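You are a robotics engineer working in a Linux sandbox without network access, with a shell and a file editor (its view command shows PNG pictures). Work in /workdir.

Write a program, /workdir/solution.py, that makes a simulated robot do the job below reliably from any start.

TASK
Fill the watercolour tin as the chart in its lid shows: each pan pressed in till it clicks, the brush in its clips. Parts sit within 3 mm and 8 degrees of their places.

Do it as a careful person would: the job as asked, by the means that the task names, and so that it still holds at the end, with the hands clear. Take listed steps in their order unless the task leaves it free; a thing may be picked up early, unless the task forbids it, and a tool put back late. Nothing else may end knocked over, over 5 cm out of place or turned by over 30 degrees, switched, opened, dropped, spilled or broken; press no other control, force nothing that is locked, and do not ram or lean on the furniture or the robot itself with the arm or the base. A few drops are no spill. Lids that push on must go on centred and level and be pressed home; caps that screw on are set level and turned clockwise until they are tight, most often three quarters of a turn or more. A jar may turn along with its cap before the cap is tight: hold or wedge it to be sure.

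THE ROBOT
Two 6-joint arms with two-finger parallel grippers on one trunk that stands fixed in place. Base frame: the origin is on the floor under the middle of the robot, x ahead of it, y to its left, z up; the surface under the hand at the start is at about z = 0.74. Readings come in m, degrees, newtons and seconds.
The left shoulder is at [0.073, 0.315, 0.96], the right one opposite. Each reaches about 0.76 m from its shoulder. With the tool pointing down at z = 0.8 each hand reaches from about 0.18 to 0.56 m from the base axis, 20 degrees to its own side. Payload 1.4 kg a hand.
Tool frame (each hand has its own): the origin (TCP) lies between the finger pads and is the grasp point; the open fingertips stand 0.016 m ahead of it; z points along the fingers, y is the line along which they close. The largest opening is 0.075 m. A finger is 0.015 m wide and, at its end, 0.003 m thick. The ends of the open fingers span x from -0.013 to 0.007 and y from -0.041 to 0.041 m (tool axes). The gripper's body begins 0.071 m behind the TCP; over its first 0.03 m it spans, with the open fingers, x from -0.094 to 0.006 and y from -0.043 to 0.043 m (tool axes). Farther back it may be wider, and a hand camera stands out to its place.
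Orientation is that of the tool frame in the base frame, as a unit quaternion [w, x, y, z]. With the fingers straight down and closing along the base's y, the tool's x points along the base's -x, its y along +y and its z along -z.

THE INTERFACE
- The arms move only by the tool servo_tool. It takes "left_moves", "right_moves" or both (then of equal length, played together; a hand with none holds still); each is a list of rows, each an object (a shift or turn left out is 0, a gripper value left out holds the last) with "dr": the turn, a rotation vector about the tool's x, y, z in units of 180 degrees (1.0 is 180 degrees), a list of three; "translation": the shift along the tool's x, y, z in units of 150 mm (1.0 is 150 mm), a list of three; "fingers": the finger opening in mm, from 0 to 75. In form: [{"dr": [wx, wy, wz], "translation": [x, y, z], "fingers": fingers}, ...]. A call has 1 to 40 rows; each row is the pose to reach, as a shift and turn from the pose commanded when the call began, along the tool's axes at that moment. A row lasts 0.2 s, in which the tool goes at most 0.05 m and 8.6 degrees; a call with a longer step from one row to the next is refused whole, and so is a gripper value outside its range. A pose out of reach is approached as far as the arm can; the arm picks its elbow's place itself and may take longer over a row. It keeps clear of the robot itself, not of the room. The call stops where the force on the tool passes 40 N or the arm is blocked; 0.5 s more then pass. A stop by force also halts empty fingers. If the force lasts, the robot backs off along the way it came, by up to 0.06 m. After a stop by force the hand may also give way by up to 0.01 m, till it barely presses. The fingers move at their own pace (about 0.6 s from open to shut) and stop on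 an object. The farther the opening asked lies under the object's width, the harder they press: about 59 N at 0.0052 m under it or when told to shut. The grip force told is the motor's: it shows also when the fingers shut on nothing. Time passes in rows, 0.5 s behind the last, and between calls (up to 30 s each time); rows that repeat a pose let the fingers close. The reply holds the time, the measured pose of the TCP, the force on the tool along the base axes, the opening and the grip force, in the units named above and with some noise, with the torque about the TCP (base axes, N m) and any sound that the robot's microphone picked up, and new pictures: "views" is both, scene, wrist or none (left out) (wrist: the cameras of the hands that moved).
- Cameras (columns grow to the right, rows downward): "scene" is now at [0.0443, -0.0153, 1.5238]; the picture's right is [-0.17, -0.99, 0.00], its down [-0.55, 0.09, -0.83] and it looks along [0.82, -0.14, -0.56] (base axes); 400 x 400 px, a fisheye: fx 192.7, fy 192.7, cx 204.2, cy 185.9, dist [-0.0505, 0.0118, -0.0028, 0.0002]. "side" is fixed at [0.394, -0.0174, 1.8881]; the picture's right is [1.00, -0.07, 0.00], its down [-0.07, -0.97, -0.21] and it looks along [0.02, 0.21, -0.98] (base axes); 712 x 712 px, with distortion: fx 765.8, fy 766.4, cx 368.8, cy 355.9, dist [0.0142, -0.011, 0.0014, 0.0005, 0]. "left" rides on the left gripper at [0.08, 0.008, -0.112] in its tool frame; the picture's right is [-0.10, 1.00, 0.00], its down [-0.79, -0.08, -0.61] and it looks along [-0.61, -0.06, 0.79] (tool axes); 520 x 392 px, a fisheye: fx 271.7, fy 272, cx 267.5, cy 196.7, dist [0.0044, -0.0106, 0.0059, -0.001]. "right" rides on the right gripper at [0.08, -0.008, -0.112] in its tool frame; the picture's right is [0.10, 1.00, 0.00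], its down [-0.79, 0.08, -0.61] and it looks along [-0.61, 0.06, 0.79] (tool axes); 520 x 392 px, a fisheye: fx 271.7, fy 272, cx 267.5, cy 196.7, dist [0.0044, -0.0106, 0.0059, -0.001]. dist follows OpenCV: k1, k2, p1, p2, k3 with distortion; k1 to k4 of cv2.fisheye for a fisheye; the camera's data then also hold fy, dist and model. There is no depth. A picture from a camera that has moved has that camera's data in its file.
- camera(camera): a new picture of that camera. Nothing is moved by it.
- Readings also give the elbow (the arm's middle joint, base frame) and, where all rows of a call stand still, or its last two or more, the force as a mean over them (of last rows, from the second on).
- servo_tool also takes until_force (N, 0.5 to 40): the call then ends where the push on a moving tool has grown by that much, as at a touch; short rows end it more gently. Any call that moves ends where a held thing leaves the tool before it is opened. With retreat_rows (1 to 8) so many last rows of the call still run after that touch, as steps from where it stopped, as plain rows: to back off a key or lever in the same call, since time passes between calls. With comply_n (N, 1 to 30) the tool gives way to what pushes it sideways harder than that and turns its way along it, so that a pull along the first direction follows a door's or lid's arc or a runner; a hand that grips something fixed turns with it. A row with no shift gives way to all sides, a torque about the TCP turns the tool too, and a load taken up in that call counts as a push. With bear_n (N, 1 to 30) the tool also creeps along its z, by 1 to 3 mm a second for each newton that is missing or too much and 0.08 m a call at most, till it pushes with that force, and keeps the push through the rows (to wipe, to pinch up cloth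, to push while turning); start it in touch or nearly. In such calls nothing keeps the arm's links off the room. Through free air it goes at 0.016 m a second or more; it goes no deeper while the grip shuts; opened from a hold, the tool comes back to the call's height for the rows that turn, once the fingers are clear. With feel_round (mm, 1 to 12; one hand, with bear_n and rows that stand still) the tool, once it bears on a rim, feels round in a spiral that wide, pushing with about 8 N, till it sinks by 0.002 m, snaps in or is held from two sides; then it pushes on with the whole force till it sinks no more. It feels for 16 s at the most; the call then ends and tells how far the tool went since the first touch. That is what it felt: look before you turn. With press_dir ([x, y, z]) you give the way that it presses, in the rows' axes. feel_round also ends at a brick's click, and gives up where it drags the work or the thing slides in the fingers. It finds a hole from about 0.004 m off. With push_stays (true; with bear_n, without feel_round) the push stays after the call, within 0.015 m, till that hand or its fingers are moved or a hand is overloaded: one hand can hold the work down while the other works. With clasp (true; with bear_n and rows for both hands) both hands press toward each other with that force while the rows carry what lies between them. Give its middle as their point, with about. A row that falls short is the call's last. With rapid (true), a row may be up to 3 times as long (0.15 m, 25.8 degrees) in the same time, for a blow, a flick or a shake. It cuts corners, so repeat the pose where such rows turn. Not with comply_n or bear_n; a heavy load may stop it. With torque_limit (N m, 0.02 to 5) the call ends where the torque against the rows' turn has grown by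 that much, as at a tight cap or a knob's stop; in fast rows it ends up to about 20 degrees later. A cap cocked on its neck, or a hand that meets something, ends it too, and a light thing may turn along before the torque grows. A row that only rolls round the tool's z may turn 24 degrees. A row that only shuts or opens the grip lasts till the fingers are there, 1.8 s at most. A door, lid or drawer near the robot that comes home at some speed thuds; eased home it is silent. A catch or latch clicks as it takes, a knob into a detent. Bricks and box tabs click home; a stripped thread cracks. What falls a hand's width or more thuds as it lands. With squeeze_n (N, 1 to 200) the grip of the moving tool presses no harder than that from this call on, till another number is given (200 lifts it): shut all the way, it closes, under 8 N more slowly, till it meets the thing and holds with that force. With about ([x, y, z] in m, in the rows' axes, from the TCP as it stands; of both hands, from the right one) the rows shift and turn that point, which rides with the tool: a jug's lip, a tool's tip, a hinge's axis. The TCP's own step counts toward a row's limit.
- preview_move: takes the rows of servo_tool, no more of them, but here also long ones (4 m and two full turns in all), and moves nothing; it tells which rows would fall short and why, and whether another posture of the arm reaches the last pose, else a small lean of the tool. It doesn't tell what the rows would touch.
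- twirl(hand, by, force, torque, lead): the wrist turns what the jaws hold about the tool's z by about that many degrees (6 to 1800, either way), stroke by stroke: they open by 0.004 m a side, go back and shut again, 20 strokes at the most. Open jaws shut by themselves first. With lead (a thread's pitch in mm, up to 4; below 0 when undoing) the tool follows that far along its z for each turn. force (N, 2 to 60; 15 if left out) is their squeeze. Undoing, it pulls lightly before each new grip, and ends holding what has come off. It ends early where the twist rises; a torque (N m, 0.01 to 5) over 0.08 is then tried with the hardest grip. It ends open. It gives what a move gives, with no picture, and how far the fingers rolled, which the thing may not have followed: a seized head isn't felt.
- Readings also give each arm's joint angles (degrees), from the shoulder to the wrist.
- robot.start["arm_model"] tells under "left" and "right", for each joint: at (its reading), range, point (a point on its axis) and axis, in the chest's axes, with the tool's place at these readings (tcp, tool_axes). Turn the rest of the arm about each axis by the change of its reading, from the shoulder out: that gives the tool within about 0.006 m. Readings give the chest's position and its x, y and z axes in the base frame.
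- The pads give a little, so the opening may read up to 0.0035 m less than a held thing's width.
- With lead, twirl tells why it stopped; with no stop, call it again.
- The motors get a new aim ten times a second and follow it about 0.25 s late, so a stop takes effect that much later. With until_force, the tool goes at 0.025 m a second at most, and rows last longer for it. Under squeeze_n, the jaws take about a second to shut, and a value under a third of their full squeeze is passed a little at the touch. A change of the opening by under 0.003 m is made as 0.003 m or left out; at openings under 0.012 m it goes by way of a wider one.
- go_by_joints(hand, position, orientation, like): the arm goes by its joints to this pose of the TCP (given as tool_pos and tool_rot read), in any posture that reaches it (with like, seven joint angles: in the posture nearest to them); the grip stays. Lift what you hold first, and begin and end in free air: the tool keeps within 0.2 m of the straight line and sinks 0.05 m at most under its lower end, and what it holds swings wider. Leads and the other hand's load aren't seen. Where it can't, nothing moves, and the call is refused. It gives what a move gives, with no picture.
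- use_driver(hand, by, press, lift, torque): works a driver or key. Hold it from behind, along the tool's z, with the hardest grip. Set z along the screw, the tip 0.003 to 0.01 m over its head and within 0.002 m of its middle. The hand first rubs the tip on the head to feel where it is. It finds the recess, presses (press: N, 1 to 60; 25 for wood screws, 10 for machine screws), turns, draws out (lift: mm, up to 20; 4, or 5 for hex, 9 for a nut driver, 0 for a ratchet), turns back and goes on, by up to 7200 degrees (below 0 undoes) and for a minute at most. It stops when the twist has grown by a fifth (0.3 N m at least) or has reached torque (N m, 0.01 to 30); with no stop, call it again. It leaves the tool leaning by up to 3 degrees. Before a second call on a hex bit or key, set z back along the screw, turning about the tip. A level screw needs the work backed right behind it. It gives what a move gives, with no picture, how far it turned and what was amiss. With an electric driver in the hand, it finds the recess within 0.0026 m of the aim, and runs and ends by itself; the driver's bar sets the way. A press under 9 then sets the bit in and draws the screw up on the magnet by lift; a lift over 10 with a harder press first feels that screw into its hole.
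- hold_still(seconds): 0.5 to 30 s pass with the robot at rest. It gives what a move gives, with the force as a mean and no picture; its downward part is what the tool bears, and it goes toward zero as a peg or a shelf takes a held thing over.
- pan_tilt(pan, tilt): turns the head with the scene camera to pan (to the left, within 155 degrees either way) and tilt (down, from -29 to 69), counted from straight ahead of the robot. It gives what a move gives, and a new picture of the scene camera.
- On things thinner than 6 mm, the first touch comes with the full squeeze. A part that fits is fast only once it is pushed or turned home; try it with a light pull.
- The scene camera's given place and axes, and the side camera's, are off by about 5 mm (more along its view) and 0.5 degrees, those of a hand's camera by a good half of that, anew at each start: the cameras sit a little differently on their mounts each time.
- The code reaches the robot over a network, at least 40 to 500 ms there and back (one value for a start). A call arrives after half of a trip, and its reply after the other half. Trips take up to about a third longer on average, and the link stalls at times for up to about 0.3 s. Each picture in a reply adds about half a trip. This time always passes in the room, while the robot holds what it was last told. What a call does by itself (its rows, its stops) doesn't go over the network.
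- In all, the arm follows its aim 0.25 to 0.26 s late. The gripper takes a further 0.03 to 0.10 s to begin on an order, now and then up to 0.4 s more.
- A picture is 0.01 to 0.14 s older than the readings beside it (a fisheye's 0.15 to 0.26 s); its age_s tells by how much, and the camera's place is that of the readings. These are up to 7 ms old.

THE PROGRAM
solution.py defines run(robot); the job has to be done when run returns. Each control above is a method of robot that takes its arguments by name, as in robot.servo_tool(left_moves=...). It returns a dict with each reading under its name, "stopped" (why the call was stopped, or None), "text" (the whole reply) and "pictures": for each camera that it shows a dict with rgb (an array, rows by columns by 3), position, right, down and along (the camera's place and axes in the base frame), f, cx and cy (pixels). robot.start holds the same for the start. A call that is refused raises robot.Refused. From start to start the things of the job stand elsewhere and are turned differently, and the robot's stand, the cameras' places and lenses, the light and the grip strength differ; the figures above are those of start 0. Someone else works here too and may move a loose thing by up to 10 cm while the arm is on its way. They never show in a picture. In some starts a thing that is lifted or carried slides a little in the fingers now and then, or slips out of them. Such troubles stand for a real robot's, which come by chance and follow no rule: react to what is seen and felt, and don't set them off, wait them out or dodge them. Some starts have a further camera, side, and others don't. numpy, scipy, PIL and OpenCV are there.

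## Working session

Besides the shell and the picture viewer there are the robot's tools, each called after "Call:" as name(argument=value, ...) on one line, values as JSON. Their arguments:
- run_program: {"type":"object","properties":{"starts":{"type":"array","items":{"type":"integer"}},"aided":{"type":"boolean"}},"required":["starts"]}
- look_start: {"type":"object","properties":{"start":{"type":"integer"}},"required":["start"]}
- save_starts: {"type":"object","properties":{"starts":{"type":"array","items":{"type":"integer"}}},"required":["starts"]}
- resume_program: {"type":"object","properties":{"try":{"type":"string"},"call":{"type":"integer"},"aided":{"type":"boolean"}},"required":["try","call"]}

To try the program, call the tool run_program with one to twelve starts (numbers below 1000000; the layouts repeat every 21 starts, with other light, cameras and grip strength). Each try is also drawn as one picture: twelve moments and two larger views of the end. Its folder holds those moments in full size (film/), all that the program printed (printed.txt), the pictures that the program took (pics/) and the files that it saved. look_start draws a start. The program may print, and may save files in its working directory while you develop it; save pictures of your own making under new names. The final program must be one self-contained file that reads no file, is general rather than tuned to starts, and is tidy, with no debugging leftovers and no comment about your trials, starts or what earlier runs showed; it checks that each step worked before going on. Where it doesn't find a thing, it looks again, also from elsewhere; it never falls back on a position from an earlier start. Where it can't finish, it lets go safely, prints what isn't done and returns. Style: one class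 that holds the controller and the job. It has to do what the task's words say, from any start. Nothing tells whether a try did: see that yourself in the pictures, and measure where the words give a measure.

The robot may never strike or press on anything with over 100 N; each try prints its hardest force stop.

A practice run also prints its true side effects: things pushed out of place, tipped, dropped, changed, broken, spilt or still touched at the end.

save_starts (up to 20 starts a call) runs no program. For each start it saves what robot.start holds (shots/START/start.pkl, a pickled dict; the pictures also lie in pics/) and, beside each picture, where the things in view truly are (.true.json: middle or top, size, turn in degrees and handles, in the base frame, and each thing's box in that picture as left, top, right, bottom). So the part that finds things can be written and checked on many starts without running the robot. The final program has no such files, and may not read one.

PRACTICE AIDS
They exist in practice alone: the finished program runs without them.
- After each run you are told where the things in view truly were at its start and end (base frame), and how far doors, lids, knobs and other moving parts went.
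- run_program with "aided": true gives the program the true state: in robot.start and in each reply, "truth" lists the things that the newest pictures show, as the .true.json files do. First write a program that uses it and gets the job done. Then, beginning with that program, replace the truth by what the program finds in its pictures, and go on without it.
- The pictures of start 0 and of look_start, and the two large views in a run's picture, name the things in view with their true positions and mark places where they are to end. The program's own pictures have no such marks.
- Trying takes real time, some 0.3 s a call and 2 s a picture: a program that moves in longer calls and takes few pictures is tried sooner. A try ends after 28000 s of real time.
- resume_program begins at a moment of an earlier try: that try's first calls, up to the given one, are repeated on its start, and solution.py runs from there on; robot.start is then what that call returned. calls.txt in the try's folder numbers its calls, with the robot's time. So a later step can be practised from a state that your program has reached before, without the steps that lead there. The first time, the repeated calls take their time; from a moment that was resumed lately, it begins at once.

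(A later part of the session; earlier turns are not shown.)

```bash
cd /workdir; sed -n 470,900p dev/built.py
```

```text
SHADES, SPREADS = (np.array(column, np.float32) for column in zip(*MATERIALS.values()))
GROUND_LIGHT = {WOOD: SHADES[WOOD].sum(), WHITE: 600}
WORK_AREA = np.array([(0.26, -0.4), (0.66, 0.5)])


def tone(rgb):
    """Chroma (a complex number) and brightness of colours."""
    r, g, b = np.moveaxis(np.maximum(rgb, 0) + 8, -1, 0)
    return (r - g + 1j * (r + g - 2 * b) / 1.732) / (r + g + b), np.log(np.maximum(np.maximum(r, g), b))


def unlikeness(rgb):
    """How unlike each material colours are, as a negative log likelihood."""
    (chroma, level), (own_chroma, own_level) = tone(rgb[..., None, :]), tone(SHADES)
    off = (chroma - own_chroma) * (np.abs(own_chroma) / own_chroma)
    level = level - own_level
    level[..., BLACK] = np.maximum(level[..., BLACK], 0)
    square = (off.real / SPREADS[:, 0]) ** 2 + (off.imag / SPREADS[:, 1]) ** 2 + (level / SPREADS[:, 2]) ** 2
    return 5 * np.log1p(square / 7) + np.log(SPREADS.prod(1) / SPREADS[WOOD].prod())


def classify(view):
    """Add to the view the gain that gives the wood its usual colour, and each pixel's odds for each material."""
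    points = grid(*np.linspace(*WORK_AREA, 50).T, [TABLE])
    uv = project(view, points)
    seen = in_sight(view, uv)
    near = np.argsort(norm(points[seen] - place(view.pose)))[:1200]
    colours = sample(view.rgb, uv[seen][near]).astype(np.float32)
    warm = colours[colours[:, 0] > 1.45 * colours[:, 2] + 10]
    view.gain = SHADES[WOOD] / np.median(warm, 0) if len(warm) > 20 else np.ones(3, np.float32)
    likely = np.exp(-unlikeness(cv2.GaussianBlur(view.rgb * view.gain, (0, 0), 0.7)))
    view.odds = (255 * likely / (likely.sum(-1, keepdims=True) + 1e-4)).astype(np.uint8)


def evidence(view, materials):
    """A map from -1 to 1 of whether a pixel shows one of the materials; 0 where the view is masked."""
    return (view.odds[..., materials].sum(-1, dtype=np.float32) / 127.5 - 1) * view.free


def far_edge(view):
    """How far ahead the table's wood ends."""
    ahead = np.arange(0.45, 0.75, 0.003)
    wood = sample(evidence(view, [WOOD]), project(view, grid(ahead, np.arange(-0.4, 0.45, 0.01), [TABLE])))
    wood = wood.reshape(len(ahead), -1).mean(1)
    return ahead[np.argmin(np.convolve(wood, [1, 1, 1, 0, -1, -1, -1], "valid")) + 3]


def cabinet_end(view, edge):
    """How far to the right the cabinet behind the table may reach."""
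    across = np.arange(-0.4, 0.45, 0.01)
    wood = sample(evidence(view, [WOOD]), project(view, grid(edge + np.arange(0.015, 0.046, 0.005), across, [CABINET_TOP])))
    return across[np.argmax(wood.reshape(-1, len(across)).mean(0) > 0)] - 0.04


def paint_costs(view, poses):
    """How much worse than the best one each paint explains the patch at each pose, lit like the white beside it."""
    spots = grid((-0.004, 0, 0.004), (-0.003, 0, 0.003), [0])
    uv = project(view, apply(poses[:, None] @ shift([(0, 0, 0), (0, -0.0235, 0)]), spots))
    patch, white = np.median(sample(view.rgb, uv), 2).swapaxes(0, 1) * view.gain
    costs = unlikeness(patch * (225 / white.mean(1, keepdims=True).clip(110, 280)))[:, :WHITE]
    return np.minimum(costs - costs.min(1, keepdims=True), 8) * in_sight(view, uv).all((1, 2))[:, None]


def search_tin(view, edge, count=4):
    """The poses on the table, short of its far edge, at which a tin would best explain the colours in the view, best first."""
    border = lambda x, y, z: np.vstack([grid(np.linspace(-x, x, 9), (-y, y), [z]),
                                        grid((-x, x), np.linspace(-y, y, 5)[1:-1], [z])])
    outside = border(0.113, 0.056, 0.006)
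    parts = [grid(np.linspace(-0.092, 0.092, 8), (-0.035, -0.018, 0.034), [FLOOR]),
             grid(WELL_X, [WELL_Y], [FLOOR]), border(0.1015, 0.0445, 0.012), outside[outside[:, 1] < 0.05],
             apply(CARD, grid(np.linspace(-0.09, 0.09, 7), (0.015, 0.033, 0.08), [0])), place(SQUARES)]
    solid, paint = list(range(WOOD)), list(range(WHITE))
    maps = {side: [evidence(view, m) for m in materials] for side, materials in (
        (True, ([WHITE], solid, solid, [WOOD], [WHITE], paint)),
        (False, ([WHITE, BLACK], solid, solid, [WOOD], [BLACK], [BLACK])))}

    def score(places, blur):
        poses = shift(places * (1, 1, 0) + TABLE * UP) @ spin(2, places[:, 2])
        card = poses @ CARD
        facing = (unit(place(view.pose) - place(card)) * card[:, :3, 2]).sum(1)
        sums = np.zeros((len(parts), len(places)))
        for side, images in maps.items():
            these = (facing > 0) == side
            seen = (inverse(view.pose) @ poses[these]).astype(np.float32)
            for row, points, image in zip(sums, parts, images):
                row[these] = sample(cv2.GaussianBlur(image, (0, 0), blur), pixels(view, apply(seen, points))).sum(1)
        return poses, sums[:4].sum(0) + sums[4:].sum(0) * np.minimum(2 * np.abs(facing), 1)

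    per_metre = view.focal[0] / (place(view.pose)[2] - TABLE)
    places = grid(np.arange(0.28, 0.63, 0.016), np.arange(-0.28, 0.29, 0.016), np.arange(0, 360, 12) * DEG)
    places = places[places[:, 0] + 0.103 * np.abs(np.cos(places[:, 2])) + 0.046 * np.abs(np.sin(places[:, 2])) < edge]
    total, best = score(places, 0.005 * per_metre)[1], []
    for _ in range(count):
        at = places[total.argmax()]
        total[(norm(places[:, :2] - at[:2]) < 0.05) & (np.cos(places[:, 2] - at[2]) > 0.7)] = -np.inf
        for size in (0.005, 0.0025, 0.0012):
            around = at + grid(*[range(-3, 4)] * 3) * (size, size, 10 * size)
            poses, near = score(around, 0.5 * size * per_metre)
            at = around[near.argmax()]
        best.append((near.max(), poses[near.argmax()]))
    return [pose for _, pose in sorted(best, key=lambda item: -item[0])]


# ---------------------------------------------------------------- the pans

PAN = np.array([0.0095, 0.015, 0.006])
BOARD = 0.008
CORNERS = grid((-1, 1), (-1, 1), (-1, 1))
FACES = np.array([[0, 1, 3, 2], [4, 6, 7, 5], [0, 4, 5, 1], [2, 3, 7, 6], [0, 2, 6, 4], [1, 5, 7, 3]])
PAN_BODY = CORNERS * (0.0094, 0.0149, 0.00525) - (0, 0, 0.00075)
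PAN_PAINT = CORNERS * (0.0083, 0.0141, 0.00075) + (0, 0, 0.00525)
LEANS = np.array([(0, 0), (0, 20), (25, 0), (47, 0), (22, 16), (22, -16), (90, 0), (90, 18), (90, -18), (180, 0),
                  (0, 90)]) * DEG
ATTITUDES = (spin(2, np.arange(0, 360, 15) * DEG) @ (spin(0, LEANS[:, 1]) @ spin(1, LEANS[:, 0]))[:, None])


def face_cover(corners, directions, blur):
    """How much each face of a box (corners in the camera's frame) covers each direction."""
    faces = corners[..., FACES, :]
    outward = np.cross(faces[..., 1, :] - faces[..., 0, :], faces[..., 2, :] - faces[..., 0, :])
    facing = (outward * faces[..., 0, :]).sum(-1) < 0
    borders = unit(np.cross(np.roll(faces[facing], -1, -2), faces[facing])) * (0.85 / blur)
    inside = np.tanh(borders.astype(np.float32) @ directions.T.astype(np.float32))
    covered = np.zeros(facing.shape + (len(directions),), np.float32)
    covered[facing] = np.maximum(inside[:, :2] + inside[:, 2:], 0).prod(1) / 4
    return covered


def pan_layers(poses, directions, blur):
    """How much the body's six faces, the paint's sides and the paint's top cover each direction."""
    body, paint = (face_cover(apply(poses, box), directions, blur) for box in (PAN_BODY, PAN_PAINT))
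    body[:, 5] = np.maximum(body[:, 5] - paint.sum(1), 0)
    paint *= (np.maximum(1 - body.sum(1), 0) / np.maximum(paint.sum(1), 1e-3)).clip(0, 1)[:, None]
    return np.concatenate([body, paint[:, :4].sum(1, keepdims=True), paint[:, 5:]], 1)


def pan_patch(view, poses, image):
    """The pixels in and around pans (camera frame): directions, colours, and sectors for the background."""
    outline = pixels(view, apply(poses, CORNERS * PAN)).reshape(-1, 2)
    mask = np.zeros_like(view.free)
    hull = cv2.convexHull(np.round(outline).astype(np.int32))
    cv2.fillConvexPoly(mask, hull, 1)
    cv2.polylines(mask, [hull], True, 1, 7)
    rows, columns = np.nonzero(mask & view.free)
    uv = np.stack([columns, rows], 1)
    bearing = np.arctan2(*(uv - outline.mean(0)).T) * 6 / np.pi
    sectors = np.maximum(1 - np.abs((bearing - np.arange(12)[:, None] + 6) % 12 - 6), 0)
    return rays(view, uv), image[rows, columns] * view.gain, sectors.astype(np.float32)


def draw_pan(patch, poses, blur):
    """Draw a pan at each pose, each face in the colour that fits best. Gives misfits, colours and areas."""
    directions, seen, sectors = patch
    layers = pan_layers(poses, directions, blur)
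    layers = np.concatenate([layers, sectors * np.maximum(1 - layers.sum(1, keepdims=True), 0)], 1)
    colours = np.linalg.solve(layers @ layers.swapaxes(1, 2) + 0.01 * np.eye(20, dtype=np.float32), layers @ seen)
    return (layers.swapaxes(1, 2) @ colours - seen).reshape(len(poses), -1), colours, layers.sum(-1)


def fit_pan(view, guess, spread, blurs=(1.6, 0.6)):
    """The pose near the guess at which a drawn pan matches the picture; spread is along the pan's own axes."""
    start = pose = inverse(view.pose) @ guess
    for blur in blurs:
        patch = pan_patch(view, pose, cv2.GaussianBlur(view.rgb, (0, 0), blur))
        if len(patch[0]) < 80:
            break
        x, _ = least_squares(lambda x: draw_pan(patch, pose @ twist(x), np.hypot(blur, 0.75) / view.focal[0])[0],
                             [2e-3] * 3 + [1e-4] * 3, spread, untwist(inverse(start) @ pose), 40.0)
        pose = pose @ twist(x)
    return view.pose @ pose


def straightness(view, image, pose):
    """For each face of a pan (camera frame), the share of its outline that shows as a straight edge; and its area."""
    uv = pixels(view, np.concatenate([apply(pose, PAN_BODY)[FACES[:5]], apply(pose, PAN_PAINT)[FACES[5:]]]))
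    sides = np.roll(uv, -1, 1) - uv
    along = unit(sides)[:, :, None]
    across = along[..., ::-1] * (-1, 1)
    points = (uv[:, :, None] + sides[:, :, None] * np.linspace(0.2, 0.8, 6)[:, None]
              + across * np.linspace(-1, 1, 5).reshape(-1, 1, 1, 1, 1))
    rise, drift = (norm(sample(image, points + step) - sample(image, points - step)) for step in (across, along))
    shown = in_sight(view, points)
    shares = (np.clip(10 * (rise - 3 * drift), 0, 1) * shown).sum(-1) / (shown.sum(-1) + 0.5)
    return shares.max(0).mean(1), np.maximum(sides[:, 0, 1] * sides[:, 1, 0] - sides[:, 0, 0] * sides[:, 1, 1], 0)


def judge_pans(view, poses):
    """Sightings of a pan at each pose: how badly it fits, how much of it shows and what its colour is."""
    levels = cv2.GaussianBlur(np.log(view.rgb * view.gain + 20), (0, 0), 0.7)
    seen = inverse(view.pose) @ poses
    patch = pan_patch(view, seen, cv2.GaussianBlur(view.rgb, (0, 0), 0.6))
    misfits, colours, areas = draw_pan(patch, seen, 0.95 / view.focal[0])
    plain = np.sum((patch[1] - patch[1].mean(0)) ** 2) + 1 if len(patch[1]) else 1
    sightings = []
    for pose, local, misfit, colour, area in zip(poses, seen, misfits, colours, areas + 1e-6):
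        outline = cv2.convexHull(pixels(view, apply(local, CORNERS * PAN)).astype(np.float32))
        paint = area[6:8] @ colour[6:8] / area[6:8].sum()
        as_other = unlikeness(colour)
        bare_ground = (as_other[8:, view.ground] < as_other[8:].min(1) + 1.5) & (area[8:] > 0.5)
        light = np.quantile(colour[8:][bare_ground].sum(1), 0.8) / GROUND_LIGHT[view.ground] if bare_ground.any() else 1
        as_paint = unlikeness(paint / np.clip(light, 0.6, 1.4) ** 0.6)
        if as_paint.argmin() in (BLACK, WHITE):
            rimmed = colour[5].sum() > 1.4 * paint.sum() and (pose[2, 2] > 0.5 or paint.max() < 55)
            as_paint[BLACK] = as_paint.min() + (0 if rimmed else 4)
        lit = np.outer(pose[2, :3], (-1, 1)).ravel() > 0.8
        as_body = np.where(lit, as_other[:6, WHITE], as_other[:6, [BLACK, WHITE]].min(1))
        stray = np.clip(as_body - as_other[:6, :WHITE].min(1), 0, 4) @ area[:6]
        bare = np.clip(as_paint[:WHITE].min() - as_paint.min(), 0, 4)
        _, axis, angle = resting(pose)
        unusual = (angle > DEG) + (axis == 1) + 2 * (pose[2, 2] < -0.5)
        misfit = np.sum(misfit ** 2) / plain * (1 + (stray + bare * area[6:8].sum()) / area[:8].sum())
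        shares, sizes = straightness(view, levels, local)
        shares = shares[sizes >= 0.4 * sizes.max()]
        sightings.append(SimpleNamespace(
            view=view, pose=pose, misfit=misfit, cost=np.log(misfit + 0.003) + 0.17 * unusual, paint=area[6:8].sum(),
            shown=area[:8].sum() / cv2.contourArea(outline) / 0.9,
            alone=bare_ground @ area[8:] / area[8:].sum(), straight=shares.max(), boxy=shares.mean(),
            colour=np.minimum(as_paint[:WHITE] - as_paint[:WHITE].min(), 8)
            * np.clip(area[7] / 150 - 0.3, 0, 1) * (1 - bare / 4)))
    return sightings


def resting(pose):
    """The pose turned so that the axis nearest to the vertical is vertical; that axis, and the angle turned."""
    axis = np.abs(pose[2, :3]).argmax()
    up = pose[:3, axis] * np.sign(pose[2, axis])
    angle = np.arccos(min(up[2], 1))
    turn = Rotation.from_rotvec(unit(np.cross(up, UP)) * angle).as_matrix()
    return frame(turn @ pose[:3, :3], place(pose)), axis, angle


def underside(pose):
    """How high above the table the lowest corner of a pan is."""
    return pose[2, 3] - np.abs(pose[2, :3]) @ PAN - TABLE


def refit_pan(view, pose, turn=0.2, lift=0.004):
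    """Fit a pan from a pose, allowing for about this much turn and lift; one that lies flat stays so."""
    _, axis, angle = resting(pose)
    upward = np.arange(3) == axis
    return fit_pan(view, pose, np.r_[np.where(upward | (angle > DEG), turn, 1e-5), np.where(upward, lift, 0.004)])


def best_pan(view, guesses):
    """The best sighting from any of the guesses; in the tin, a pan most likely sits in a well."""
    fits = [fit_pan(view, guess, [0.2] * 3 + [0.004] * 3) for guess in guesses]
    best = min(judge_pans(view, np.array(fits)), key=lambda sighting: sighting.misfit).pose
    starts = [best, resting(best)[0]] + [resting(fit)[0] for fit in fits if abs(fit[2, 0]) > 0.9][:1]
    if best[2, 2] < 0.5:
        line = unit(place(best) - place(view.pose))
        mirrored = frame((np.eye(3) - 2 * np.outer(line, line)) @ best[:3, :3] * (-1, 1, 1), place(best))
        starts.append(resting(mirrored)[0])
    starts += [start @ spin(1, np.pi) for start in starts if start[2, 2] < 0.5]
    fits = [refit_pan(view, start) for start in starts]
    fits = [fit for fit in fits if not DEG < resting(fit)[2] < (12 if view.ground == WOOD else 25) * DEG]
    wells = sorted(view.wells, key=lambda well: norm(project(view, place(well)) - project(view, place(best))))[:1]
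    sightings = judge_pans(view, np.array(fits + wells))
    sightings[-1].cost -= 0.45 * len(wells)
    return min(sightings, key=lambda sighting: sighting.cost)


def is_pan(sighting):
    """Whether a sighting is of a pan rather than of a stain, a shadow or an edge."""
    if abs(sighting.pose[2, 3] - TABLE - 0.014) > 0.022:
        return False
    if sighting.view.ground == WHITE:
        return sighting.shown > 0.45 and sighting.paint > 40 and sighting.misfit < 0.4 and sighting.straight > 0.4
    straight = sighting.straight if sighting.colour.max() > 3 else sighting.boxy
    return sighting.shown > 0.6 and sighting.alone > 0.4 and straight > 0.5 + 0.5 * sighting.misfit


def track_paint(view, guess, paint, spread):
    """Fit the outline of a pan's paint. Gives the pose and the number of edge points that fit."""
    rgb, tint = cv2.GaussianBlur(view.rgb * view.gain / SHADES[WHITE], (0, 0), 0.6), SHADES[paint] / SHADES[WHITE]
    pale = rgb.min(2)
    dull = pale if paint == BLACK else 1 - rgb @ unit(tint - tint.mean())
    start = pose = inverse(view.pose) @ guess
    half = PAN_PAINT[-1]
    for reach in (6, 3, 2, 1.5):
        eye, found = place(inverse(pose)), []
        for out in np.array([(1, 0, 0), (-1, 0, 0), (0, 1, 0), (0, -1, 0)]):
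            middle = half * (out + UP) - 0.0005 * UP * (eye @ out > half @ np.abs(out))
            along = 0.85 * half * np.cross(UP, out)
            edges = edge_points([(middle - along, middle + along, out, 10)])
            uv, normals = edge_normals(view, pose, edges)
            offset, contrast = find_edges(pale if eye @ out > 0.04 else dull, uv, normals, reach)
            found.append((edges[0], uv + (offset[:, None] + 0.3) * normals, normals, contrast > 0.04))
        points, uv, normals, clear = map(np.concatenate, zip(*found))
        clear &= in_sight(view, uv - 2.5 * normals)

        def residuals(x):
            return ((pixels(view, apply(pose @ twist(x), points)) - uv) * normals).sum(-1) * clear * 0.22

        x, _ = least_squares(residuals, [1e-4] * 3 + [1e-5] * 3, spread, untwist(inverse(start) @ pose), reach / 6)
        good = clear & (np.abs(residuals(x)) < 0.25)
        pose = pose @ twist(x)
    return SimpleNamespace(pose=view.pose @ pose, count=good.sum())


def turn_between(a, b):
    """The angle between two attitudes of a pan, which looks the same turned end for end."""
    return norm(untwist(inverse(a) @ b @ spin(2, [0, np.pi]))[:, :3]).min()


def fuse(sightings):
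    """The attitude that suits the latest sightings best, at the point nearest to all their lines of sight."""
    sightings = sightings[-4:]
    attitudes = []
    for sighting in sorted(sightings, key=lambda s: norm(place(s.pose) - place(s.view.pose)) / s.shown ** 2):
        if all(turn_between(sighting.pose, other) > 9 * DEG for other in attitudes):
            attitudes.append(sighting.pose)
    options = [[s if turn_between(s.pose, attitude) < 9 * DEG else
                judge_pans(s.view, refit_pan(s.view, frame(attitude[:3, :3], place(s.pose)), 0.02)[None])[0]
                for s in sightings] for attitude in attitudes]
    best = np.argmin([sum(s.cost for s in option) for option in options])
    weights, points = [], [place(s.pose) for s in options[best]]
    for s, point in zip(sightings, points):
        line = point - place(s.view.pose)
        weights.append(np.linalg.inv(np.eye(3) * (0.008 * norm(line)) ** 2 + np.outer(line, line) * (0.015 + 0.2 * s.misfit) ** 2))
    point = np.linalg.solve(sum(weights), sum(w @ p for w, p in zip(weights, points)))
    return frame(attitudes[best][:3, :3], point), options[best]


def guess_pans(view, point, paint_map, white_map):
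    """For each way of lying, the pose near a point that covers most paint and white; the best few, with scores."""
    seen = inverse(view.pose) @ shift(point)
    step = 0.0016 * view.focal[0] / norm(place(seen))
    centre = pixels(view, place(seen))
    uv, moves = centre + step * grid(range(-12, 13), range(-12, 13)), step * grid(range(-5, 6), range(-5, 6))
    layers = pan_layers((seen @ ATTITUDES).reshape(-1, 4, 4), rays(view, uv), 0.4 * step / view.focal[0])
    scores = sum(part.sum(1) @ sample(image, uv + moves[:, None]).T
                 for part, image in ((layers[:, 6:], paint_map), (layers[:, :6], white_map))).reshape(len(LEANS), -1)
    guesses = []
    for lean in np.argsort(-scores.max(1)):
        yaw, move = divmod(scores[lean].argmax(), len(moves))
        guesses.append((scores[lean].max(), shift(on_level(view, centre + moves[move], point[2])) @ ATTITUDES[lean, yaw]))
    return guesses


def on_level(view, uv, height):
    """The points at a height that show at pixels uv."""
    direction = rays(view, uv) @ view.pose[:3, :3].T
    return place(view.pose) + direction * ((height - place(view.pose)[2]) / np.minimum(direction[..., 2:], -1e-3))


def find_pans(view, wanted):
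    """The pans that the view shows at the places for which wanted(points) holds."""
    white_map = np.clip(evidence(view, [WHITE]), -0.6, 1 if view.ground == WOOD else 0.1)
    seeds = []
    for k in view.sought:
        blob = cv2.GaussianBlur(view.odds[..., k] * view.free / np.float32(255), (0, 0), 4)
        rows, columns = np.nonzero((blob > (0.35 if view.ground == WOOD or k == BLACK else 0.15)) & (blob >= cv2.dilate(blob, np.ones((15, 15)))))
        points = on_level(view, np.stack([columns, rows], 1), TABLE + 0.015)
        near = wanted(points) & (norm(points - place(view.pose)) < 0.36)
        seeds += [(k, point) for point in points[near]]
    found = []
    for k, point in seeds:
        if any(norm(point - place(pan.pose)) < 0.014 for pan in found):
            continue
        guesses = guess_pans(view, point - 0.005 * UP, evidence(view, [k] if k < WHITE else list(range(WHITE))), white_map)
        if guesses[0][0] < (45 if view.ground == WOOD else 15) or any(norm(place(guesses[0][1]) - place(pan.pose)) < 0.008 for pan in found):
            continue
        pan = best_pan(view, [pose for _, pose in guesses[:3]])
        if is_pan(pan) and all(norm(place(pan.pose) - place(other.pose)) > 0.012 for other in found):
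            found.append(pan)
    return found


# ---------------------------------------------------------------- the brush

BRUSH = np.array([0.066, 0.0045, 0.0045])
FERRULE = 0.036
# The heights at which the brush can lie: on the table, on a board or in the clips, and on its rests.
BRUSH_LEVELS = TABLE + np.array([0.0045, 0.0123, 0.022])


def track_brush(view, guess, spread):
    """Fit the red handle's outline. Gives the pose (x to the tip), and the numbers of side points and ends that fit."""
    image = cv2.GaussianBlur(view.rgb @ (view.gain * np.float32([1, -1.35, 0])) + 100, (0, 0), 0.7)
    start = pose = inverse(view.pose) @ guess
    along = np.linspace(-0.062, FERRULE - 0.003, 25)
    radius = np.interp(along, (-0.066, -0.048), (0.0028, 0.0042))
    for reach in (8, 5, 3, 2, 1.5):
        eye = place(inverse(pose))
        near = unit(eye * (0, 1, 1))
        side, x = np.cross((1, 0, 0), near), np.eye(3)[0]
        edges = [(a * x + s * r * side, x, -s * side) for a, r in zip(along, radius) for s in (-1, 1)]
        for s in (-0.001, 0, 0.001):
            edges += [(-0.066 * x + np.sign(eye[0] + 0.066) * 0.0027 * near + s * side, side, x),
                      (FERRULE * x + 0.004 * near + s * side, side, -x)]
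        edges = np.array(edges).transpose(1, 0, 2)
        uv, normals = edge_normals(view, pose, edges)
        offset, contrast = find_edges(image, uv, normals, reach)
        clear = in_sight(view, uv + 2 * normals) & in_sight(view, uv - 2 * normals) & (contrast > 0.04)

        def residuals(step):
            moved = pixels(view, apply(pose @ twist(step), edges[0])) - uv
            return ((moved * normals).sum(-1) - offset) * clear

        step, _ = least_squares(residuals, [1e-4] * 3 + [1e-5] * 3, spread, untwist(inverse(start) @ pose), reach / 2)
        good = clear & (np.abs(residuals(step)) < 1.2)
        pose = pose @ twist(step)
    return SimpleNamespace(pose=view.pose @ pose, sides=good[:50].sum(), ends=int(good[50::2].any()) + int(good[51::2].any()))


def refit_brush(view, pose):
    """Fit the brush from a pose, at the nearest height at which it can lie."""
    line = place(pose) - place(view.pose)
    level = BRUSH_LEVELS[np.abs(BRUSH_LEVELS - pose[2, 3]).argmin()]
    return track_brush(view, shift(line * (level - pose[2, 3]) / line[2]) @ pose, (1e-5, 1e-5, 0.1, 0.006, 0.006, 0.001))


def find_brush(view, wanted):
    """The brush, if the view shows all its handle at a place for which wanted(points) holds."""
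    red = evidence(view, [NAMES.index("red")])
    rows, columns = np.nonzero(red[::3, ::3] > 0)
    seeds = on_level(view, 3 * np.stack([columns, rows], 1), TABLE + 0.015)
    seeds = seeds[wanted(seeds) & (norm(seeds - place(view.pose)) < 0.36)]
    if not len(seeds):
        return None
    poses = (shift(seeds)[:, None] @ spin(2, np.arange(0, 360, 4) * DEG)).reshape(-1, 4, 4)
    seen = (inverse(view.pose) @ poses).astype(np.float32)
    parts = ((grid(np.linspace(-0.06, 0.032, 12), (-0.002, 0.002), [0]), red),
             (grid(np.linspace(-0.055, 0.03, 5), (-0.009, 0.009), [0]), -red),
             (grid((-0.074, 0.043), [0, 0], [0]), -red), (grid((0.042, 0.048), [0], [0]), evidence(view, [WHITE])))
    scores = sum(sample(image, pixels(view, apply(seen, points))).sum(1) for points, image in parts)
    spread = (1e-5, 1e-5, 0.1, 0.01, 0.01, 0.01)
    ways = track_brush(view, poses[scores.argmax()], spread).pose @ [np.eye(4), shift((FERRULE - BRUSH[0], 0, 0)) @ spin(2, np.pi)]
    head = project(view, apply(ways, grid(np.linspace(0.04, 0.06, 11), (-0.007, 0, 0.007), [0]))).reshape(2, -1, 3, 2)
    colours = sample(view.rgb, head).astype(float)
    contrast = (norm(colours - colours[:, :, 1:2])[..., ::2].min(2) * in_sight(view, head).all(2)).sum(1)
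```

```bash
cd /workdir; sed -n 900,1380p dev/built.py
```

```text
    contrast = (norm(colours - colours[:, :, 1:2])[..., ::2].min(2) * in_sight(view, head).all(2)).sum(1)
    fit = refit_brush(view, track_brush(view, ways[contrast.argmax()], spread).pose)
    return fit if scores.max() > 20 and fit.sides > 40 and fit.ends == 2 and contrast.max() > 1.5 * contrast.min() else None


# ---------------------------------------------------------------- the job

BRUSH_SLOT = 8
GOALS = np.concatenate([WELLS, [CLIPS]])
PAN_TURNS, BRUSH_TURNS = spin(2, [0, np.pi]), spin(0, [0.0])
PAN_GRASPS = pinches((0, 90), np.arange(-30, 56, 5), 0.001)
DEEP_GRASPS = pinches((0, 90, 180, 270), np.arange(-70, 71, 7), -0.001)
# Grasps that are not square to the thing (turns about the tool's x and z), and what speaks against each.
SKEWS = np.array([(s * a, s * b, 3 + (a + b) / 5) for a, b in ((12, 0), (0, 12), (0, 24), (24, 0)) for s in (-1, 1)])
BRUSH_GRASPS = pinches((0, 180), np.arange(-15, 41, 5), -0.002)
PAN_POKES = pokes((0, 90), np.arange(-20, 31, 5), 0.006)
# Ways of setting a pan down (turns about its x and y), and what speaks against each.
POSTURES = np.array([(0, 0, 0), (90, 0, 14), (-90, 0, 14), (0, 90, 10), (0, -90, 10)]
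                    + [(s * a * k, s * a * (1 - k), a / 15) for a in (20, 35) for s in (-1, 1) for k in (0, 1)])
TIN_PARTS = ([(shift((0, s * 0.0445, 0.0065)), np.array([0.103, 0.0015, 0.0065])) for s in (-1, 1)]
             + [(shift((s * 0.1015, 0, 0.0065)), np.array([0.0015, 0.046, 0.0065])) for s in (-1, 1)]
             + [(shift((0, WELL_Y, 0.0045)), np.array([0.089, 0.0175, 0.0045]))])
HAND_BODY = hand_balls(0.04)[hand_balls(0.04)[:, 2] < -0.06]
SIGHT_LINE = np.linspace((0.075, 0, -0.105, 0.012), (0.012, 0, -0.003, 0.012), 8)
ROBOT_BODY = [(shift((0, 0, 0.5)), np.array([0.155, 1, 0.355])), (shift((0, 0, 1)), np.array([0.11, 1, 1]))]
# What is estimated: for each arm six joint offsets and a twist of its base, then the lid's angle, then the tin's x, y and heading.
ARM_STATE, LID_STATE = {"left": slice(0, 12), "right": slice(12, 24)}, 24
ARM_UNITS = np.array([DEG] * 9 + [0.001] * 3)
ARM_MEAN = ARM_UNITS * (0, 0.3, 0.3, 0, 0, 0, 0, -0.45, 0, 0, 0, 1.5)
ARM_SPREAD = ARM_UNITS * (0.55, 0.4, 0.5, 1.8, 1.6, 1.8, 0.3, 0.3, 0.05, 12, 8, 1.5)
ARM_NOISE = np.diag([0.2 * DEG] * 3 + [0.0006] * 3 + [0.1 * DEG]) ** 2


def tin_pose(state):
    return shift(state[..., -3:] * (1, 1, 0) + TABLE * UP) @ spin(2, state[..., -1])


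def nearest_turn(pose, turns, other):
    """Of the poses in which a thing looks the same, the one turned most like the other."""
    options = pose @ turns
    return options[(options[:, :3, :3] * other[:3, :3]).sum((1, 2)).argmax()]


def certainty(costs):
    """By how much the best paint explains a colour better than the next one."""
    return np.diff(np.sort(costs), axis=-1)[..., 0]


def new_pan(pose):
    return SimpleNamespace(half=PAN, turns=PAN_TURNS, pose=pose, sightings=[], past=np.zeros(WHITE), tries=0, flat=False)


def beside(sighting, point):
    """How far the line of sight to a sighting passes by a point."""
    return norm(np.cross(point - place(sighting.pose), unit(place(sighting.pose) - place(sighting.view.pose))))


def squared(grasps):
    """Grasps as they are once the shut fingers have turned the thing square to them and centred it."""
    closing = grasps[:, :3, 1]
    axis = np.sign(closing) * (np.abs(closing) == np.abs(closing).max(1, keepdims=True))
    angle = np.arccos(np.minimum((closing * axis).sum(1, keepdims=True), 1))
    grasps = twist(np.hstack([angle * unit(np.cross(closing, axis)), 0 * axis])) @ grasps
    return frame(grasps[:, :3, :3], place(grasps) * (axis == 0))


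def width(thing, grasp):
    return round(2 * thing.half @ np.abs(grasp[:3, 1]), 3)


class Job:
    """Moves the arms, keeps track of the things on the table and fills the tin."""

    def __init__(self, robot):
        self.robot, self.reply = robot, robot.start
        self.base = {hand: shift(np.add(robot.start["chest position"], at)) for hand, at in SHOULDER.items()}
        self.mount, self.aim, self.drag = dict(CAMERA_MOUNT), {}, {hand: np.zeros(6) for hand in SHOULDER}
        self.state = np.r_[ARM_MEAN, ARM_MEAN, 0, 0, 0, 0]
        self.doubt = np.diag(np.r_[ARM_SPREAD, ARM_SPREAD, 0.1 * DEG, 1, 1, 1]) ** 2
        self.hand, self.load, self.slot, self.pressed, self.failed = None, None, None, None, False
        self.edge, self.cabinet, self.chart = WORK_AREA[1, 0], -1.0, np.zeros((len(WELLS), WHITE))
        self.pans, self.brush, self.rests, self.lookouts, self.misses = [], None, [], [], []
        self.seated, self.clicked = set(), set()
        self.tries, self.pokes = np.zeros(len(GOALS), int), np.zeros(len(GOALS), int)

    # ------------------------------------------------------------ where the arms are

    @property
    def tin(self):
        return tin_pose(self.state)

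    @property
    def boxes(self):
        return tin_boxes(self.tin, self.state[LID_STATE])

    def joints(self, hand):
        """The joint angles, sharpened by the tool's position and corrected for the joints' play."""
        q = (np.delete(self.reply[hand + "_joint angles"], 2) - JOINT_ZERO) * JOINT_SIGN[hand] * DEG
        slopes = jacobian(self.base[hand], q)
        off = self.reply[hand + "_tool_pos"] - place(forward(self.base[hand], q))
        q += slopes.T @ np.linalg.solve(slopes @ slopes.T + np.eye(3) / 16, off)
        return q - PLAY * np.clip((self.aim.get(hand, q) - q) / DEAD_BAND, -1, 1)

    def tool(self, hand, q=None, state=None):
        """Where the tool truly is at joint angles q."""
        x = (self.state if state is None else state)[..., ARM_STATE[hand]]
        return forward(self.base[hand] @ twist(x[..., 6:]), (self.joints(hand) if q is None else q) + x[..., :6])

    def reach(self, hand, poses):
        """The joint angles that truly bring the tool to the poses."""
        x = self.state[ARM_STATE[hand]]
        return backward(self.base[hand] @ twist(x[6:]), poses) - x[:6]

    def learn(self, residuals, noise, gate=np.inf):
        """Improve the estimate of the arms and the tin by one Kalman step, unless the residuals are implausible."""
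        r = residuals(self.state + 1e-6 * np.eye(len(self.state) + 1, len(self.state), -1))
        slopes = (r[1:] - r[0]).T / 1e-6
        weight = np.linalg.inv(slopes @ self.doubt @ slopes.T + noise)
        if r[0] @ weight @ r[0] > gate:
            return False
        gain = self.doubt @ slopes.T @ weight
        self.state = self.state - gain @ r[0]
        self.doubt = self.doubt - gain @ slopes @ self.doubt
        self.doubt = (self.doubt + self.doubt.T) / 2
        return True

    # ------------------------------------------------------------ moving

    def anchor(self, hand):
        """Command the pose that the hand has, so that its aim is known."""
        self.aim[hand] = self.joints(hand)
        pose = forward(self.base[hand], self.aim[hand])
        self.reply = self.robot.go_by_joints(
            hand=hand, position=place(pose).tolist(), like=list(self.reply[hand + "_joint angles"]),
            orientation=np.roll(Rotation.from_matrix(pose[:3, :3]).as_quat(), 1).tolist())

    def play(self, aims, fingers=None, views="none"):
        """Send the working arm through a list of aims for its joints, in rows as short as need be."""
        hand, path = self.hand, [self.aim[self.hand]]
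        for aim in np.clip(aims, JOINT_LOW, JOINT_HIGH):
            poses = forward(self.base[hand], np.linspace(path[-1], aim, 9))
            steps = untwist(inverse(poses[:-1]) @ poses[1:])
            count = int(8 * max(norm(steps[:, 3:]).max() / 0.044, norm(steps[:, :3]).max() / (7.7 * DEG))) + 1
            path += list(np.linspace(path[-1], aim, count + 1)[1:])
        while len(path) > 1:
            part, path = np.array(path[:41]), path[40:]
            poses = forward(self.base[hand], part)
            rows = [{"dr": (x[:3] / np.pi).tolist(), "translation": (x[3:] / 0.15).tolist()}
                    for x in untwist(inverse(poses[0]) @ poses[1:])]
            if fingers is not None:
                rows[0]["fingers"] = float(min(1000 * fingers, 75))
            self.reply = self.robot.servo_tool(**{hand + "_moves": rows}, views=views)
            self.aim[hand] = part[-1]
            self.listen()
            if self.reply["stopped"] or "out of reach" in self.reply["text"]:
                del self.aim[hand]
                self.aim[hand] = self.joints(hand)
                raise RuntimeError(self.reply["stopped"] or "the arm fell short of its pose")

    def listen(self):
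        """A click means that the pan being pressed has gone home, a pop that one near the hand has sprung loose."""
        heard = str(self.reply.get("heard"))
        if self.pressed and ("snap" in heard or "click" in heard):
            self.seat(self.pressed)
        if "pop" in heard:
            for slot in self.seated - {BRUSH_SLOT}:
                if norm(place(self.tin @ WELLS[slot]) - place(self.tool(self.hand))) < 0.042:
                    self.unseat(slot)

    def grip(self, opening):
        self.play([self.aim[self.hand]], opening)

    def lifted(self, q):
        """The joint angles raised till the hand and its load clear everything on and around the table."""
        balls = hand_balls(0.05)
        lowest = (apply(self.tool(self.hand, q), balls[:, :3])[:, 2] - balls[:, 3]).min()
        return rise(q, max(SAFE_HEIGHT + (0.012 if self.load else 0) - lowest, 0))

    def follow(self, path, fingers=None):
        """Move through joint angles, each joint's aim leading it by as much as it lags."""
        q = self.joints(self.hand)
        lead, aims = self.aim[self.hand] - q, []
        for before, after in zip([q] + path, path):
            lead = np.where(np.abs(after - before) > 0.2 * DEG, np.choose(after > before, usual_lag(after)), lead)
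            aims.append(after + lead)
        self.play(aims + aims[-1:], fingers)

    def climb(self, q):
        """The way from joint angles straight up to a safe height."""
        return list(np.linspace(q, self.lifted(q), 5))

    def travel(self, q, fingers=None):
        """Go up, across and straight down to joint angles; the fingers move only once the hand is up."""
        up, down = self.climb(self.joints(self.hand)), self.climb(q)[::-1]
        across = [self.lifted(between) for between in np.linspace(up[-1], down[0], 6)[1:-1]]
        if np.abs(up[-1] - up[0]).max() > DEG:
            self.follow(up[1:])
        self.follow((across if np.abs(up[-1] - down[0]).max() > 3 * DEG else []) + down, fingers)

    def use(self, hand):
        """Make this the working hand, after putting the other one out of the way."""
        if self.hand not in (hand, None):
            self.travel(np.array([42 if self.hand == "left" else -42, 5, 12, -17, 0, 0]) * DEG)
        if hand not in (self.hand, None):
            self.anchor(hand)
        self.hand = hand

    def lead(self, q, forwards, share=1.0):
        """How far the aims must lead the joints to turn them one way, or a share of that."""
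        lag = usual_lag(q)
        return lag.mean(0) + share * (np.choose(forwards, lag) + self.drag[self.hand] * (forwards == (RUN_UP > 0)) - lag.mean(0))

    def holding(self):
        """The aims, eased so that no joint is about to slip."""
        q = self.joints(self.hand)
        return np.clip(self.aim[self.hand], q + self.lead(q, False, 0.55), q + self.lead(q, True, 0.55))

    def settle(self, goal):
        """Move the joints finely. Those of the wrist stick and slip, so they always end with the same short run."""
        q = self.joints(self.hand)
        moving, start = np.abs(goal - q) > FINEST_STEP, goal - RUN_UP
        first, last = start > q, np.where(RUN_UP, RUN_UP > 0, goal > q)
        there, end = start + self.lead(q, first), goal + self.lead(q, last)
        count = min(3 + int(np.abs(start - q)[moving].max(initial=0) / (0.5 * DEG)), 12)
        aims = [*np.linspace(q + self.lead(q, first, 0.7), there, count), there,
                *np.linspace(start + self.lead(q, last), end, 5), end, end, goal + self.lead(q, last, 0.55)]
        self.play(np.where(moving, aims, self.holding()))
        missed = np.clip(goal - self.joints(self.hand), -0.4 * DEG, 0.4 * DEG)
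        self.drag[self.hand] += 0.25 * moving * (RUN_UP != 0) * (missed - 0.3 * self.drag[self.hand])

    def sunk(self, q, held, level):
        """The joint angles with the shoulder alone turned till a frame that rides with the tool is at a level."""
        q = q.copy()
        for _ in range(2):
            heights = (self.tool(self.hand, q + np.outer((0, 1e-4), np.eye(6)[1])) @ held)[:, 2, 3]
            q[1] += (level - heights[0]) * 1e-4 / (heights[1] - heights[0])
        return q

    def line_up(self, target, held, hover, slack):
        """Hover over the target so that a frame that rides with the tool is centred on it after sinking 4 mm.

        The swing and the elbow cannot be set finely, so the other joints make up for their small errors.
        """
        hand, fine = self.hand, [1, 3, 4, 5]
        gate = shift((hover - 0.004) * UP) @ target
        ideal = self.reach(hand, gate @ inverse(held))
        if leeway(ideal) < -DEG:
            raise RuntimeError("the place has gone out of reach")

        def errors(q):
            poses = self.tool(hand, q) @ held
            return np.concatenate([place(poses) - place(gate), untwist(poses @ inverse(gate))[..., 2:3]], -1)

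        for attempt in range(8):
            q = self.joints(hand)
            miss = errors(self.sunk(q, held, gate[2, 3]))
            if norm(miss * (1, 1, 0, 0.03)) < slack * (1 + attempt / 8) and abs(errors(q)[2] - 0.0045) < 0.0015 + slack:
                return
            goal = np.where(np.abs(ideal - q) > DEG * np.array([0.45, 0, 1.8 / np.cos(q[2] - 14 * DEG), 0, 0, 0]), ideal, q)
            for _ in range(3):
                near = errors(goal + np.vstack([np.zeros(6), 1e-5 * np.eye(6)[fine]]))
                goal[fine] -= np.linalg.solve((near[1:] - near[0]).T / 1e-5, near[0])
            self.settle(self.sunk(goal, held, gate[2, 3] + 0.0045))

    def sink(self, target, held):
        """Lower a frame that rides with the tool to the target's level, by the shoulder alone."""
        shoulder = np.arange(6) == 1
        for attempt in range(5):
            q, aim = self.joints(self.hand), self.aim[self.hand]
            way = self.sunk(q, held, target[2, 3] + 0.0005) - q
            if way[1] < (0.17 if attempt else 0.08) * DEG:
                return
            start, end = aim if attempt else q + self.lead(q, True, 0.7), q + way + self.lead(q, True)
            aims = np.linspace(start, np.maximum(end, start + 0.17 * DEG), 3 + min(int(way[1] / (0.1 * DEG)), 10))
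            self.play(np.where(shoulder, [*aims, aims[-1]], self.holding()))

    def press(self, forces):
        """Press straight down, harder and harder till the pan clicks, and ease off."""
        rest, q = self.aim[self.hand], self.joints(self.hand)
        push = -jacobian(self.base[self.hand], q)[2] / STIFFNESS
        most = ((10.3 * DEG - (rest - q) * np.sign(push)) / (np.abs(push) + 1e-9)).min()
        for force in np.unique(np.minimum(forces, most)):
            if self.slot not in self.seated:
                self.play(np.linspace(self.aim[self.hand], rest + force * push, 5)[[1, 2, 3, 4, 4]])
        self.play(np.linspace(self.aim[self.hand], self.joints(self.hand), 7)[1:])

    # ------------------------------------------------------------ looking

    def view(self):
        """A picture from the working hand, with the hand and its load masked."""
        hand = self.hand
        self.play([self.aim[hand]], views="wrist")
        view = make_view(self.reply["pictures"][hand], self.tool(hand) @ self.mount[hand])
        view.gap = self.reply[hand + "_finger_gap"]
        cover_hand(view, self.mount[hand], view.gap)
        classify(view)
        if self.load:
            self.check_load()
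            self.track_load(view)
        return view

    def head_view(self):
        self.reply = self.robot.pan_tilt(pan=0, tilt=62)
        picture = self.reply["pictures"]["scene"]
        axes = Rotation.from_matrix(np.array([picture["right"], picture["down"], picture["along"]]).T)
        view = make_view(picture, frame(axes.as_matrix(), picture["position"]))
        classify(view)
        return view

    def look_at(self, point, roll=0.0, lean=0):
        """A view of a point from a safe height, the hand leaning outwards and rolling only as far as it must."""
        point = np.array([point[0], point[1], TABLE + 0.01])
        away = point - place(self.base[self.hand])
        rolls, leans = grid([np.clip(roll / DEG, -105, 105), 0, 50, -50, 100, -100], np.arange(lean, 66, 3)).T * DEG
        poses = (shift(point) @ spin(2, np.arctan2(away[1], away[0])) @ spin(1, -leans) @ spin(2, rolls)
                 @ DOWN @ shift(np.outer(-0.14 / np.cos(leans), UP)))
        q = self.reach(self.hand, poses)
        fine = (leeway(q) > 6 * DEG) & (clearance(poses, hand_balls(0.075), ROBOT_BODY).min(1) > 0.02)
        if not fine.any():
            raise RuntimeError("there is no way to look at that place")
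        lid, half = self.boxes[1]
        blocked = hidden(point, place(poses @ self.mount[self.hand]), [(lid, half + 0.008)])
        best = np.where(fine, leans + 0.2 * np.abs(rolls - roll) + blocked, np.inf).argmin()
        self.travel(self.lifted(q[best]), None if self.load else 0.075)
        return self.view()

    def find_mount(self):
        """Measure where the working hand's camera sits, from its view of the fingers against the table."""
        side, best = 1 if self.hand == "left" else -1, 0.5
        for spot in ((0.36, 0.36 * side), (0.36, 0.22 * side), (0.42, 0.42 * side)):
            views = [self.look_at(spot, lean=10)]
            self.play([self.aim[self.hand]] * 4, 0.02)
            mount, share = fit_mount(views + [self.view()], CAMERA_MOUNT[self.hand])
            if share > best:
                self.mount[self.hand], best = mount, share
            if share > 0.75:
                return

    def loosen_tin(self, distance, pose=None):
        """Allow for the tin having moved about this far, or having gone to a new pose."""
        self.doubt[-4:, -4:] += np.diag([min(3 * distance, 0.03) * self.tries.any(), distance, distance, 10 * distance]) ** 2
        if pose is not None:
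            self.state[-3:] = pose[0, 3], pose[1, 3], np.arctan2(pose[1, 0], pose[0, 0])

    def see_tin(self, view, search=False):
        """The tin's pose as the view has it, or None. What the view shows also calibrates the arm and reads the chart."""
        fit = track_tin(view, self.tin, self.state[LID_STATE])
        if search or (fit.shown > 110 and not fit.good):
            fits = [fit] + [track_tin(view, guess, self.state[LID_STATE]) for guess in search_tin(view, self.edge)]
            fit = max(fits, key=lambda fit: fit.count * fit.sure)
        if not fit.good or (search and not fit.sure):
            return None
        hand, q, seen = self.hand, self.joints(self.hand), inverse(view.pose) @ fit.pose
        noise = 4 * np.linalg.inv(fit.stiffness) + ARM_NOISE

        def residuals(state):
            off = untwist(inverse(self.tool(hand, q, state) @ self.mount[hand] @ seen) @ tin_pose(state))
            return np.concatenate([off, state[..., LID_STATE, None] - fit.lid], -1)

        if not self.learn(residuals, noise, 27):
            if not fit.sure or not (search or fit.count > 90 or self.in_tin(place(self.tool(hand))[None])[0]):
                return None
            self.loosen_tin(0.03, fit.pose)
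            if not self.learn(residuals, noise, 50):
                self.doubt[ARM_STATE[hand], ARM_STATE[hand]] += np.diag(0.2 * ARM_SPREAD) ** 2
                return None
        view.pose = self.tool(hand) @ self.mount[hand]
        tin = self.tin @ twist(-ARM_NOISE[:6] @ np.linalg.solve(noise, residuals(self.state)))
        if unit(place(view.pose) - place(tin @ CARD)) @ (tin @ CARD)[:3, 2] > 0.3 and not self.tries.any():
            self.chart += paint_costs(view, tin @ SQUARES)
        return tin

    def find_tin(self):
        """Look for the tin around its last place, then wherever the head sees something like it."""
        for choice, roll in ((None, 0), (0, 60), (None, -60), (1, 0), (2, 0), (0, 0), (None, 90), (None, -90)):
            if choice is not None:
                self.use_head(choice)
            if self.see_tin(self.look_at(place(self.tin), roll * DEG), True) is not None:
                return
        raise RuntimeError("the tin is not to be found")

    def use_head(self, choice=0):
        """Get the hands out of the way and look for the tin and the table's far edge with the head."""
        hand = self.hand
        self.use(None)
        view = self.head_view()
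        self.edge = far_edge(view)
        self.cabinet = cabinet_end(view, self.edge)
        self.loosen_tin(0.03, search_tin(view, self.edge)[choice])
        self.use(hand)

    def on_table(self, points):
        return (points[:, 0] > self.edge - 0.42) & (points[:, 0] < self.edge) & (np.abs(points[:, 1]) < 0.6)

    def in_tin(self, points):
        return (np.abs(apply(inverse(self.tin), points)[:, :2]) < (0.104, 0.047)).all(1)

    def masked(self, view, inside):
        """A copy of the view for finding things inside the tin or beside it, with the rest of the tin masked."""
        view, (tray, lid) = copy(view), self.boxes
        view.free, view.ground, view.sought, view.wells = view.free.copy(), WOOD, range(WOOD), []
        cover_boxes(view, [lid] + (self.seated_boxes() if inside else [tray]))
        if inside:
            empty = [slot for slot in range(len(WELLS)) if slot not in self.seated]
            view.ground, view.sought = WHITE, [self.colours()[slot] for slot in empty if self.tries[slot]]
            view.wells = shift(0.001 * UP) @ self.tin @ WELLS[empty]
        return view

    def seated_boxes(self):
        return [(self.tin @ GOALS[slot], BRUSH if slot == BRUSH_SLOT else PAN) for slot in self.seated]

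    def take_stock(self, view, around=None):
        """Note the pans and the brush that the view shows, or just those around a point, and forget what has gone."""
        def wanted(points):
            return self.on_table(points) & (True if around is None else norm(points - around) < 0.13)

        self.see_tin(view)
        table, tray = self.masked(view, False), self.masked(view, True)
        fit = find_brush(tray, wanted) if BRUSH_SLOT not in self.seated else None
        if fit:
            self.note_brush(fit.pose, norm(place(fit.pose) - place(view.pose)))
        brush = [(self.brush.pose, BRUSH)] if self.brush else []
        cover_boxes(table, brush)
        cover_boxes(tray, brush + [(self.tin @ pose, half) for pose, half in TIN_PARTS[:4]])
        sightings = find_pans(table, lambda points: wanted(points) & ~self.in_tin(points))
        sightings += find_pans(tray, lambda points: wanted(points) & self.in_tin(points))
        unseen = [pan for pan in self.pans if pan is not self.load]
        for sighting in sightings:
            same = [pan for pan in unseen if beside(sighting, place(pan.pose)) < 0.011
                    and norm(place(pan.pose) - place(sighting.pose)) < 0.025]
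            if not same:
                same = [new_pan(sighting.pose)]
                self.pans += same
            unseen = [pan for pan in unseen if pan is not same[0]]
            self.note(same[0], sighting)
        for pan in unseen:
            if wanted(place(pan.pose)[None])[0] and norm(place(pan.pose) - place(view.pose)) < 0.31:
                twin = any(norm(place(pan.pose) - place(other.pose)) < 0.014 for other in self.pans if other is not pan)
                if twin or not self.measure(pan, view):
                    self.forget(pan)

    def note_brush(self, pose, distance):
        """Keep the closest sighting of the brush, and where the rests are if it lies on them."""
        if not self.brush or distance < self.brush.distance or norm(place(pose) - place(self.brush.pose)) > 0.02:
            self.brush = SimpleNamespace(half=BRUSH, turns=BRUSH_TURNS, pose=pose, distance=distance, tries=0)
            if not self.tries[BRUSH_SLOT] and pose[2, 3] > TABLE + 0.016:
                self.rests = [(pose @ shift((x, 0, -0.01)), np.array([0.004, 0.009, 0.01])) for x in (-0.033, 0.033)]

    def note(self, pan, sighting):
        """Add a sighting to what is known of a pan, which rests at one of a few levels."""
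        if pan.flat and resting(sighting.pose)[2] > DEG:
            sighting = judge_pans(sighting.view, refit_pan(sighting.view, resting(sighting.pose)[0])[None])[0]
        pan.sightings = pan.sightings[-6:] + [sighting]
        pose, sightings = fuse(pan.sightings)
        pan.pose, pan.colour = nearest_turn(pose, PAN_TURNS, pan.pose), pan.past + sum(s.colour for s in sightings)
        eye = place(sighting.view.pose)
        line = unit(place(sightings[-1].pose) - eye)
        point = eye + line * (line @ (place(pose) - eye))
        bottom, tilted = underside(frame(pose[:3, :3], point)), resting(pose)[2] > DEG
        if self.in_tin(point[None])[0]:
            on_others = any(norm(place(other) - point) < 0.022 for other, _ in self.seated_boxes())
            level = np.clip(bottom, 0.005 if tilted else 0.006, 0.017 if on_others else 0.006 if tilted else 0.008)
        else:
            level = min(0, BOARD, key=lambda level: abs(level - bottom) + pan.flat * level)
        pan.pose[:3, 3] = point + (0.7 if tilted else 0.9) * line * (level - bottom) / line[2]
        for slot in set(range(len(WELLS))) - self.seated:
            if self.in_well(pan, slot):
                well = nearest_turn(self.tin @ WELLS[slot], PAN_TURNS, pan.pose)
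                limit = np.array([0, 0, 5 * DEG, 0.0015, 0.0015, 0])
                pan.pose = shift(0.002 * UP) @ well @ twist(np.clip(untwist(inverse(well) @ pan.pose), -limit, limit))

    def forget(self, thing):
        self.pans = [pan for pan in self.pans if pan is not thing]
        if thing is self.brush:
            self.brush = None

    def measure(self, thing, view, confirmed=False):
        """Bring a thing's pose up to date from a close view, unless that is blocked. Tells whether it is still there."""
        at = place(thing.pose)
        inside = self.in_tin(at[None])[0]
        view = self.masked(view, inside)
```

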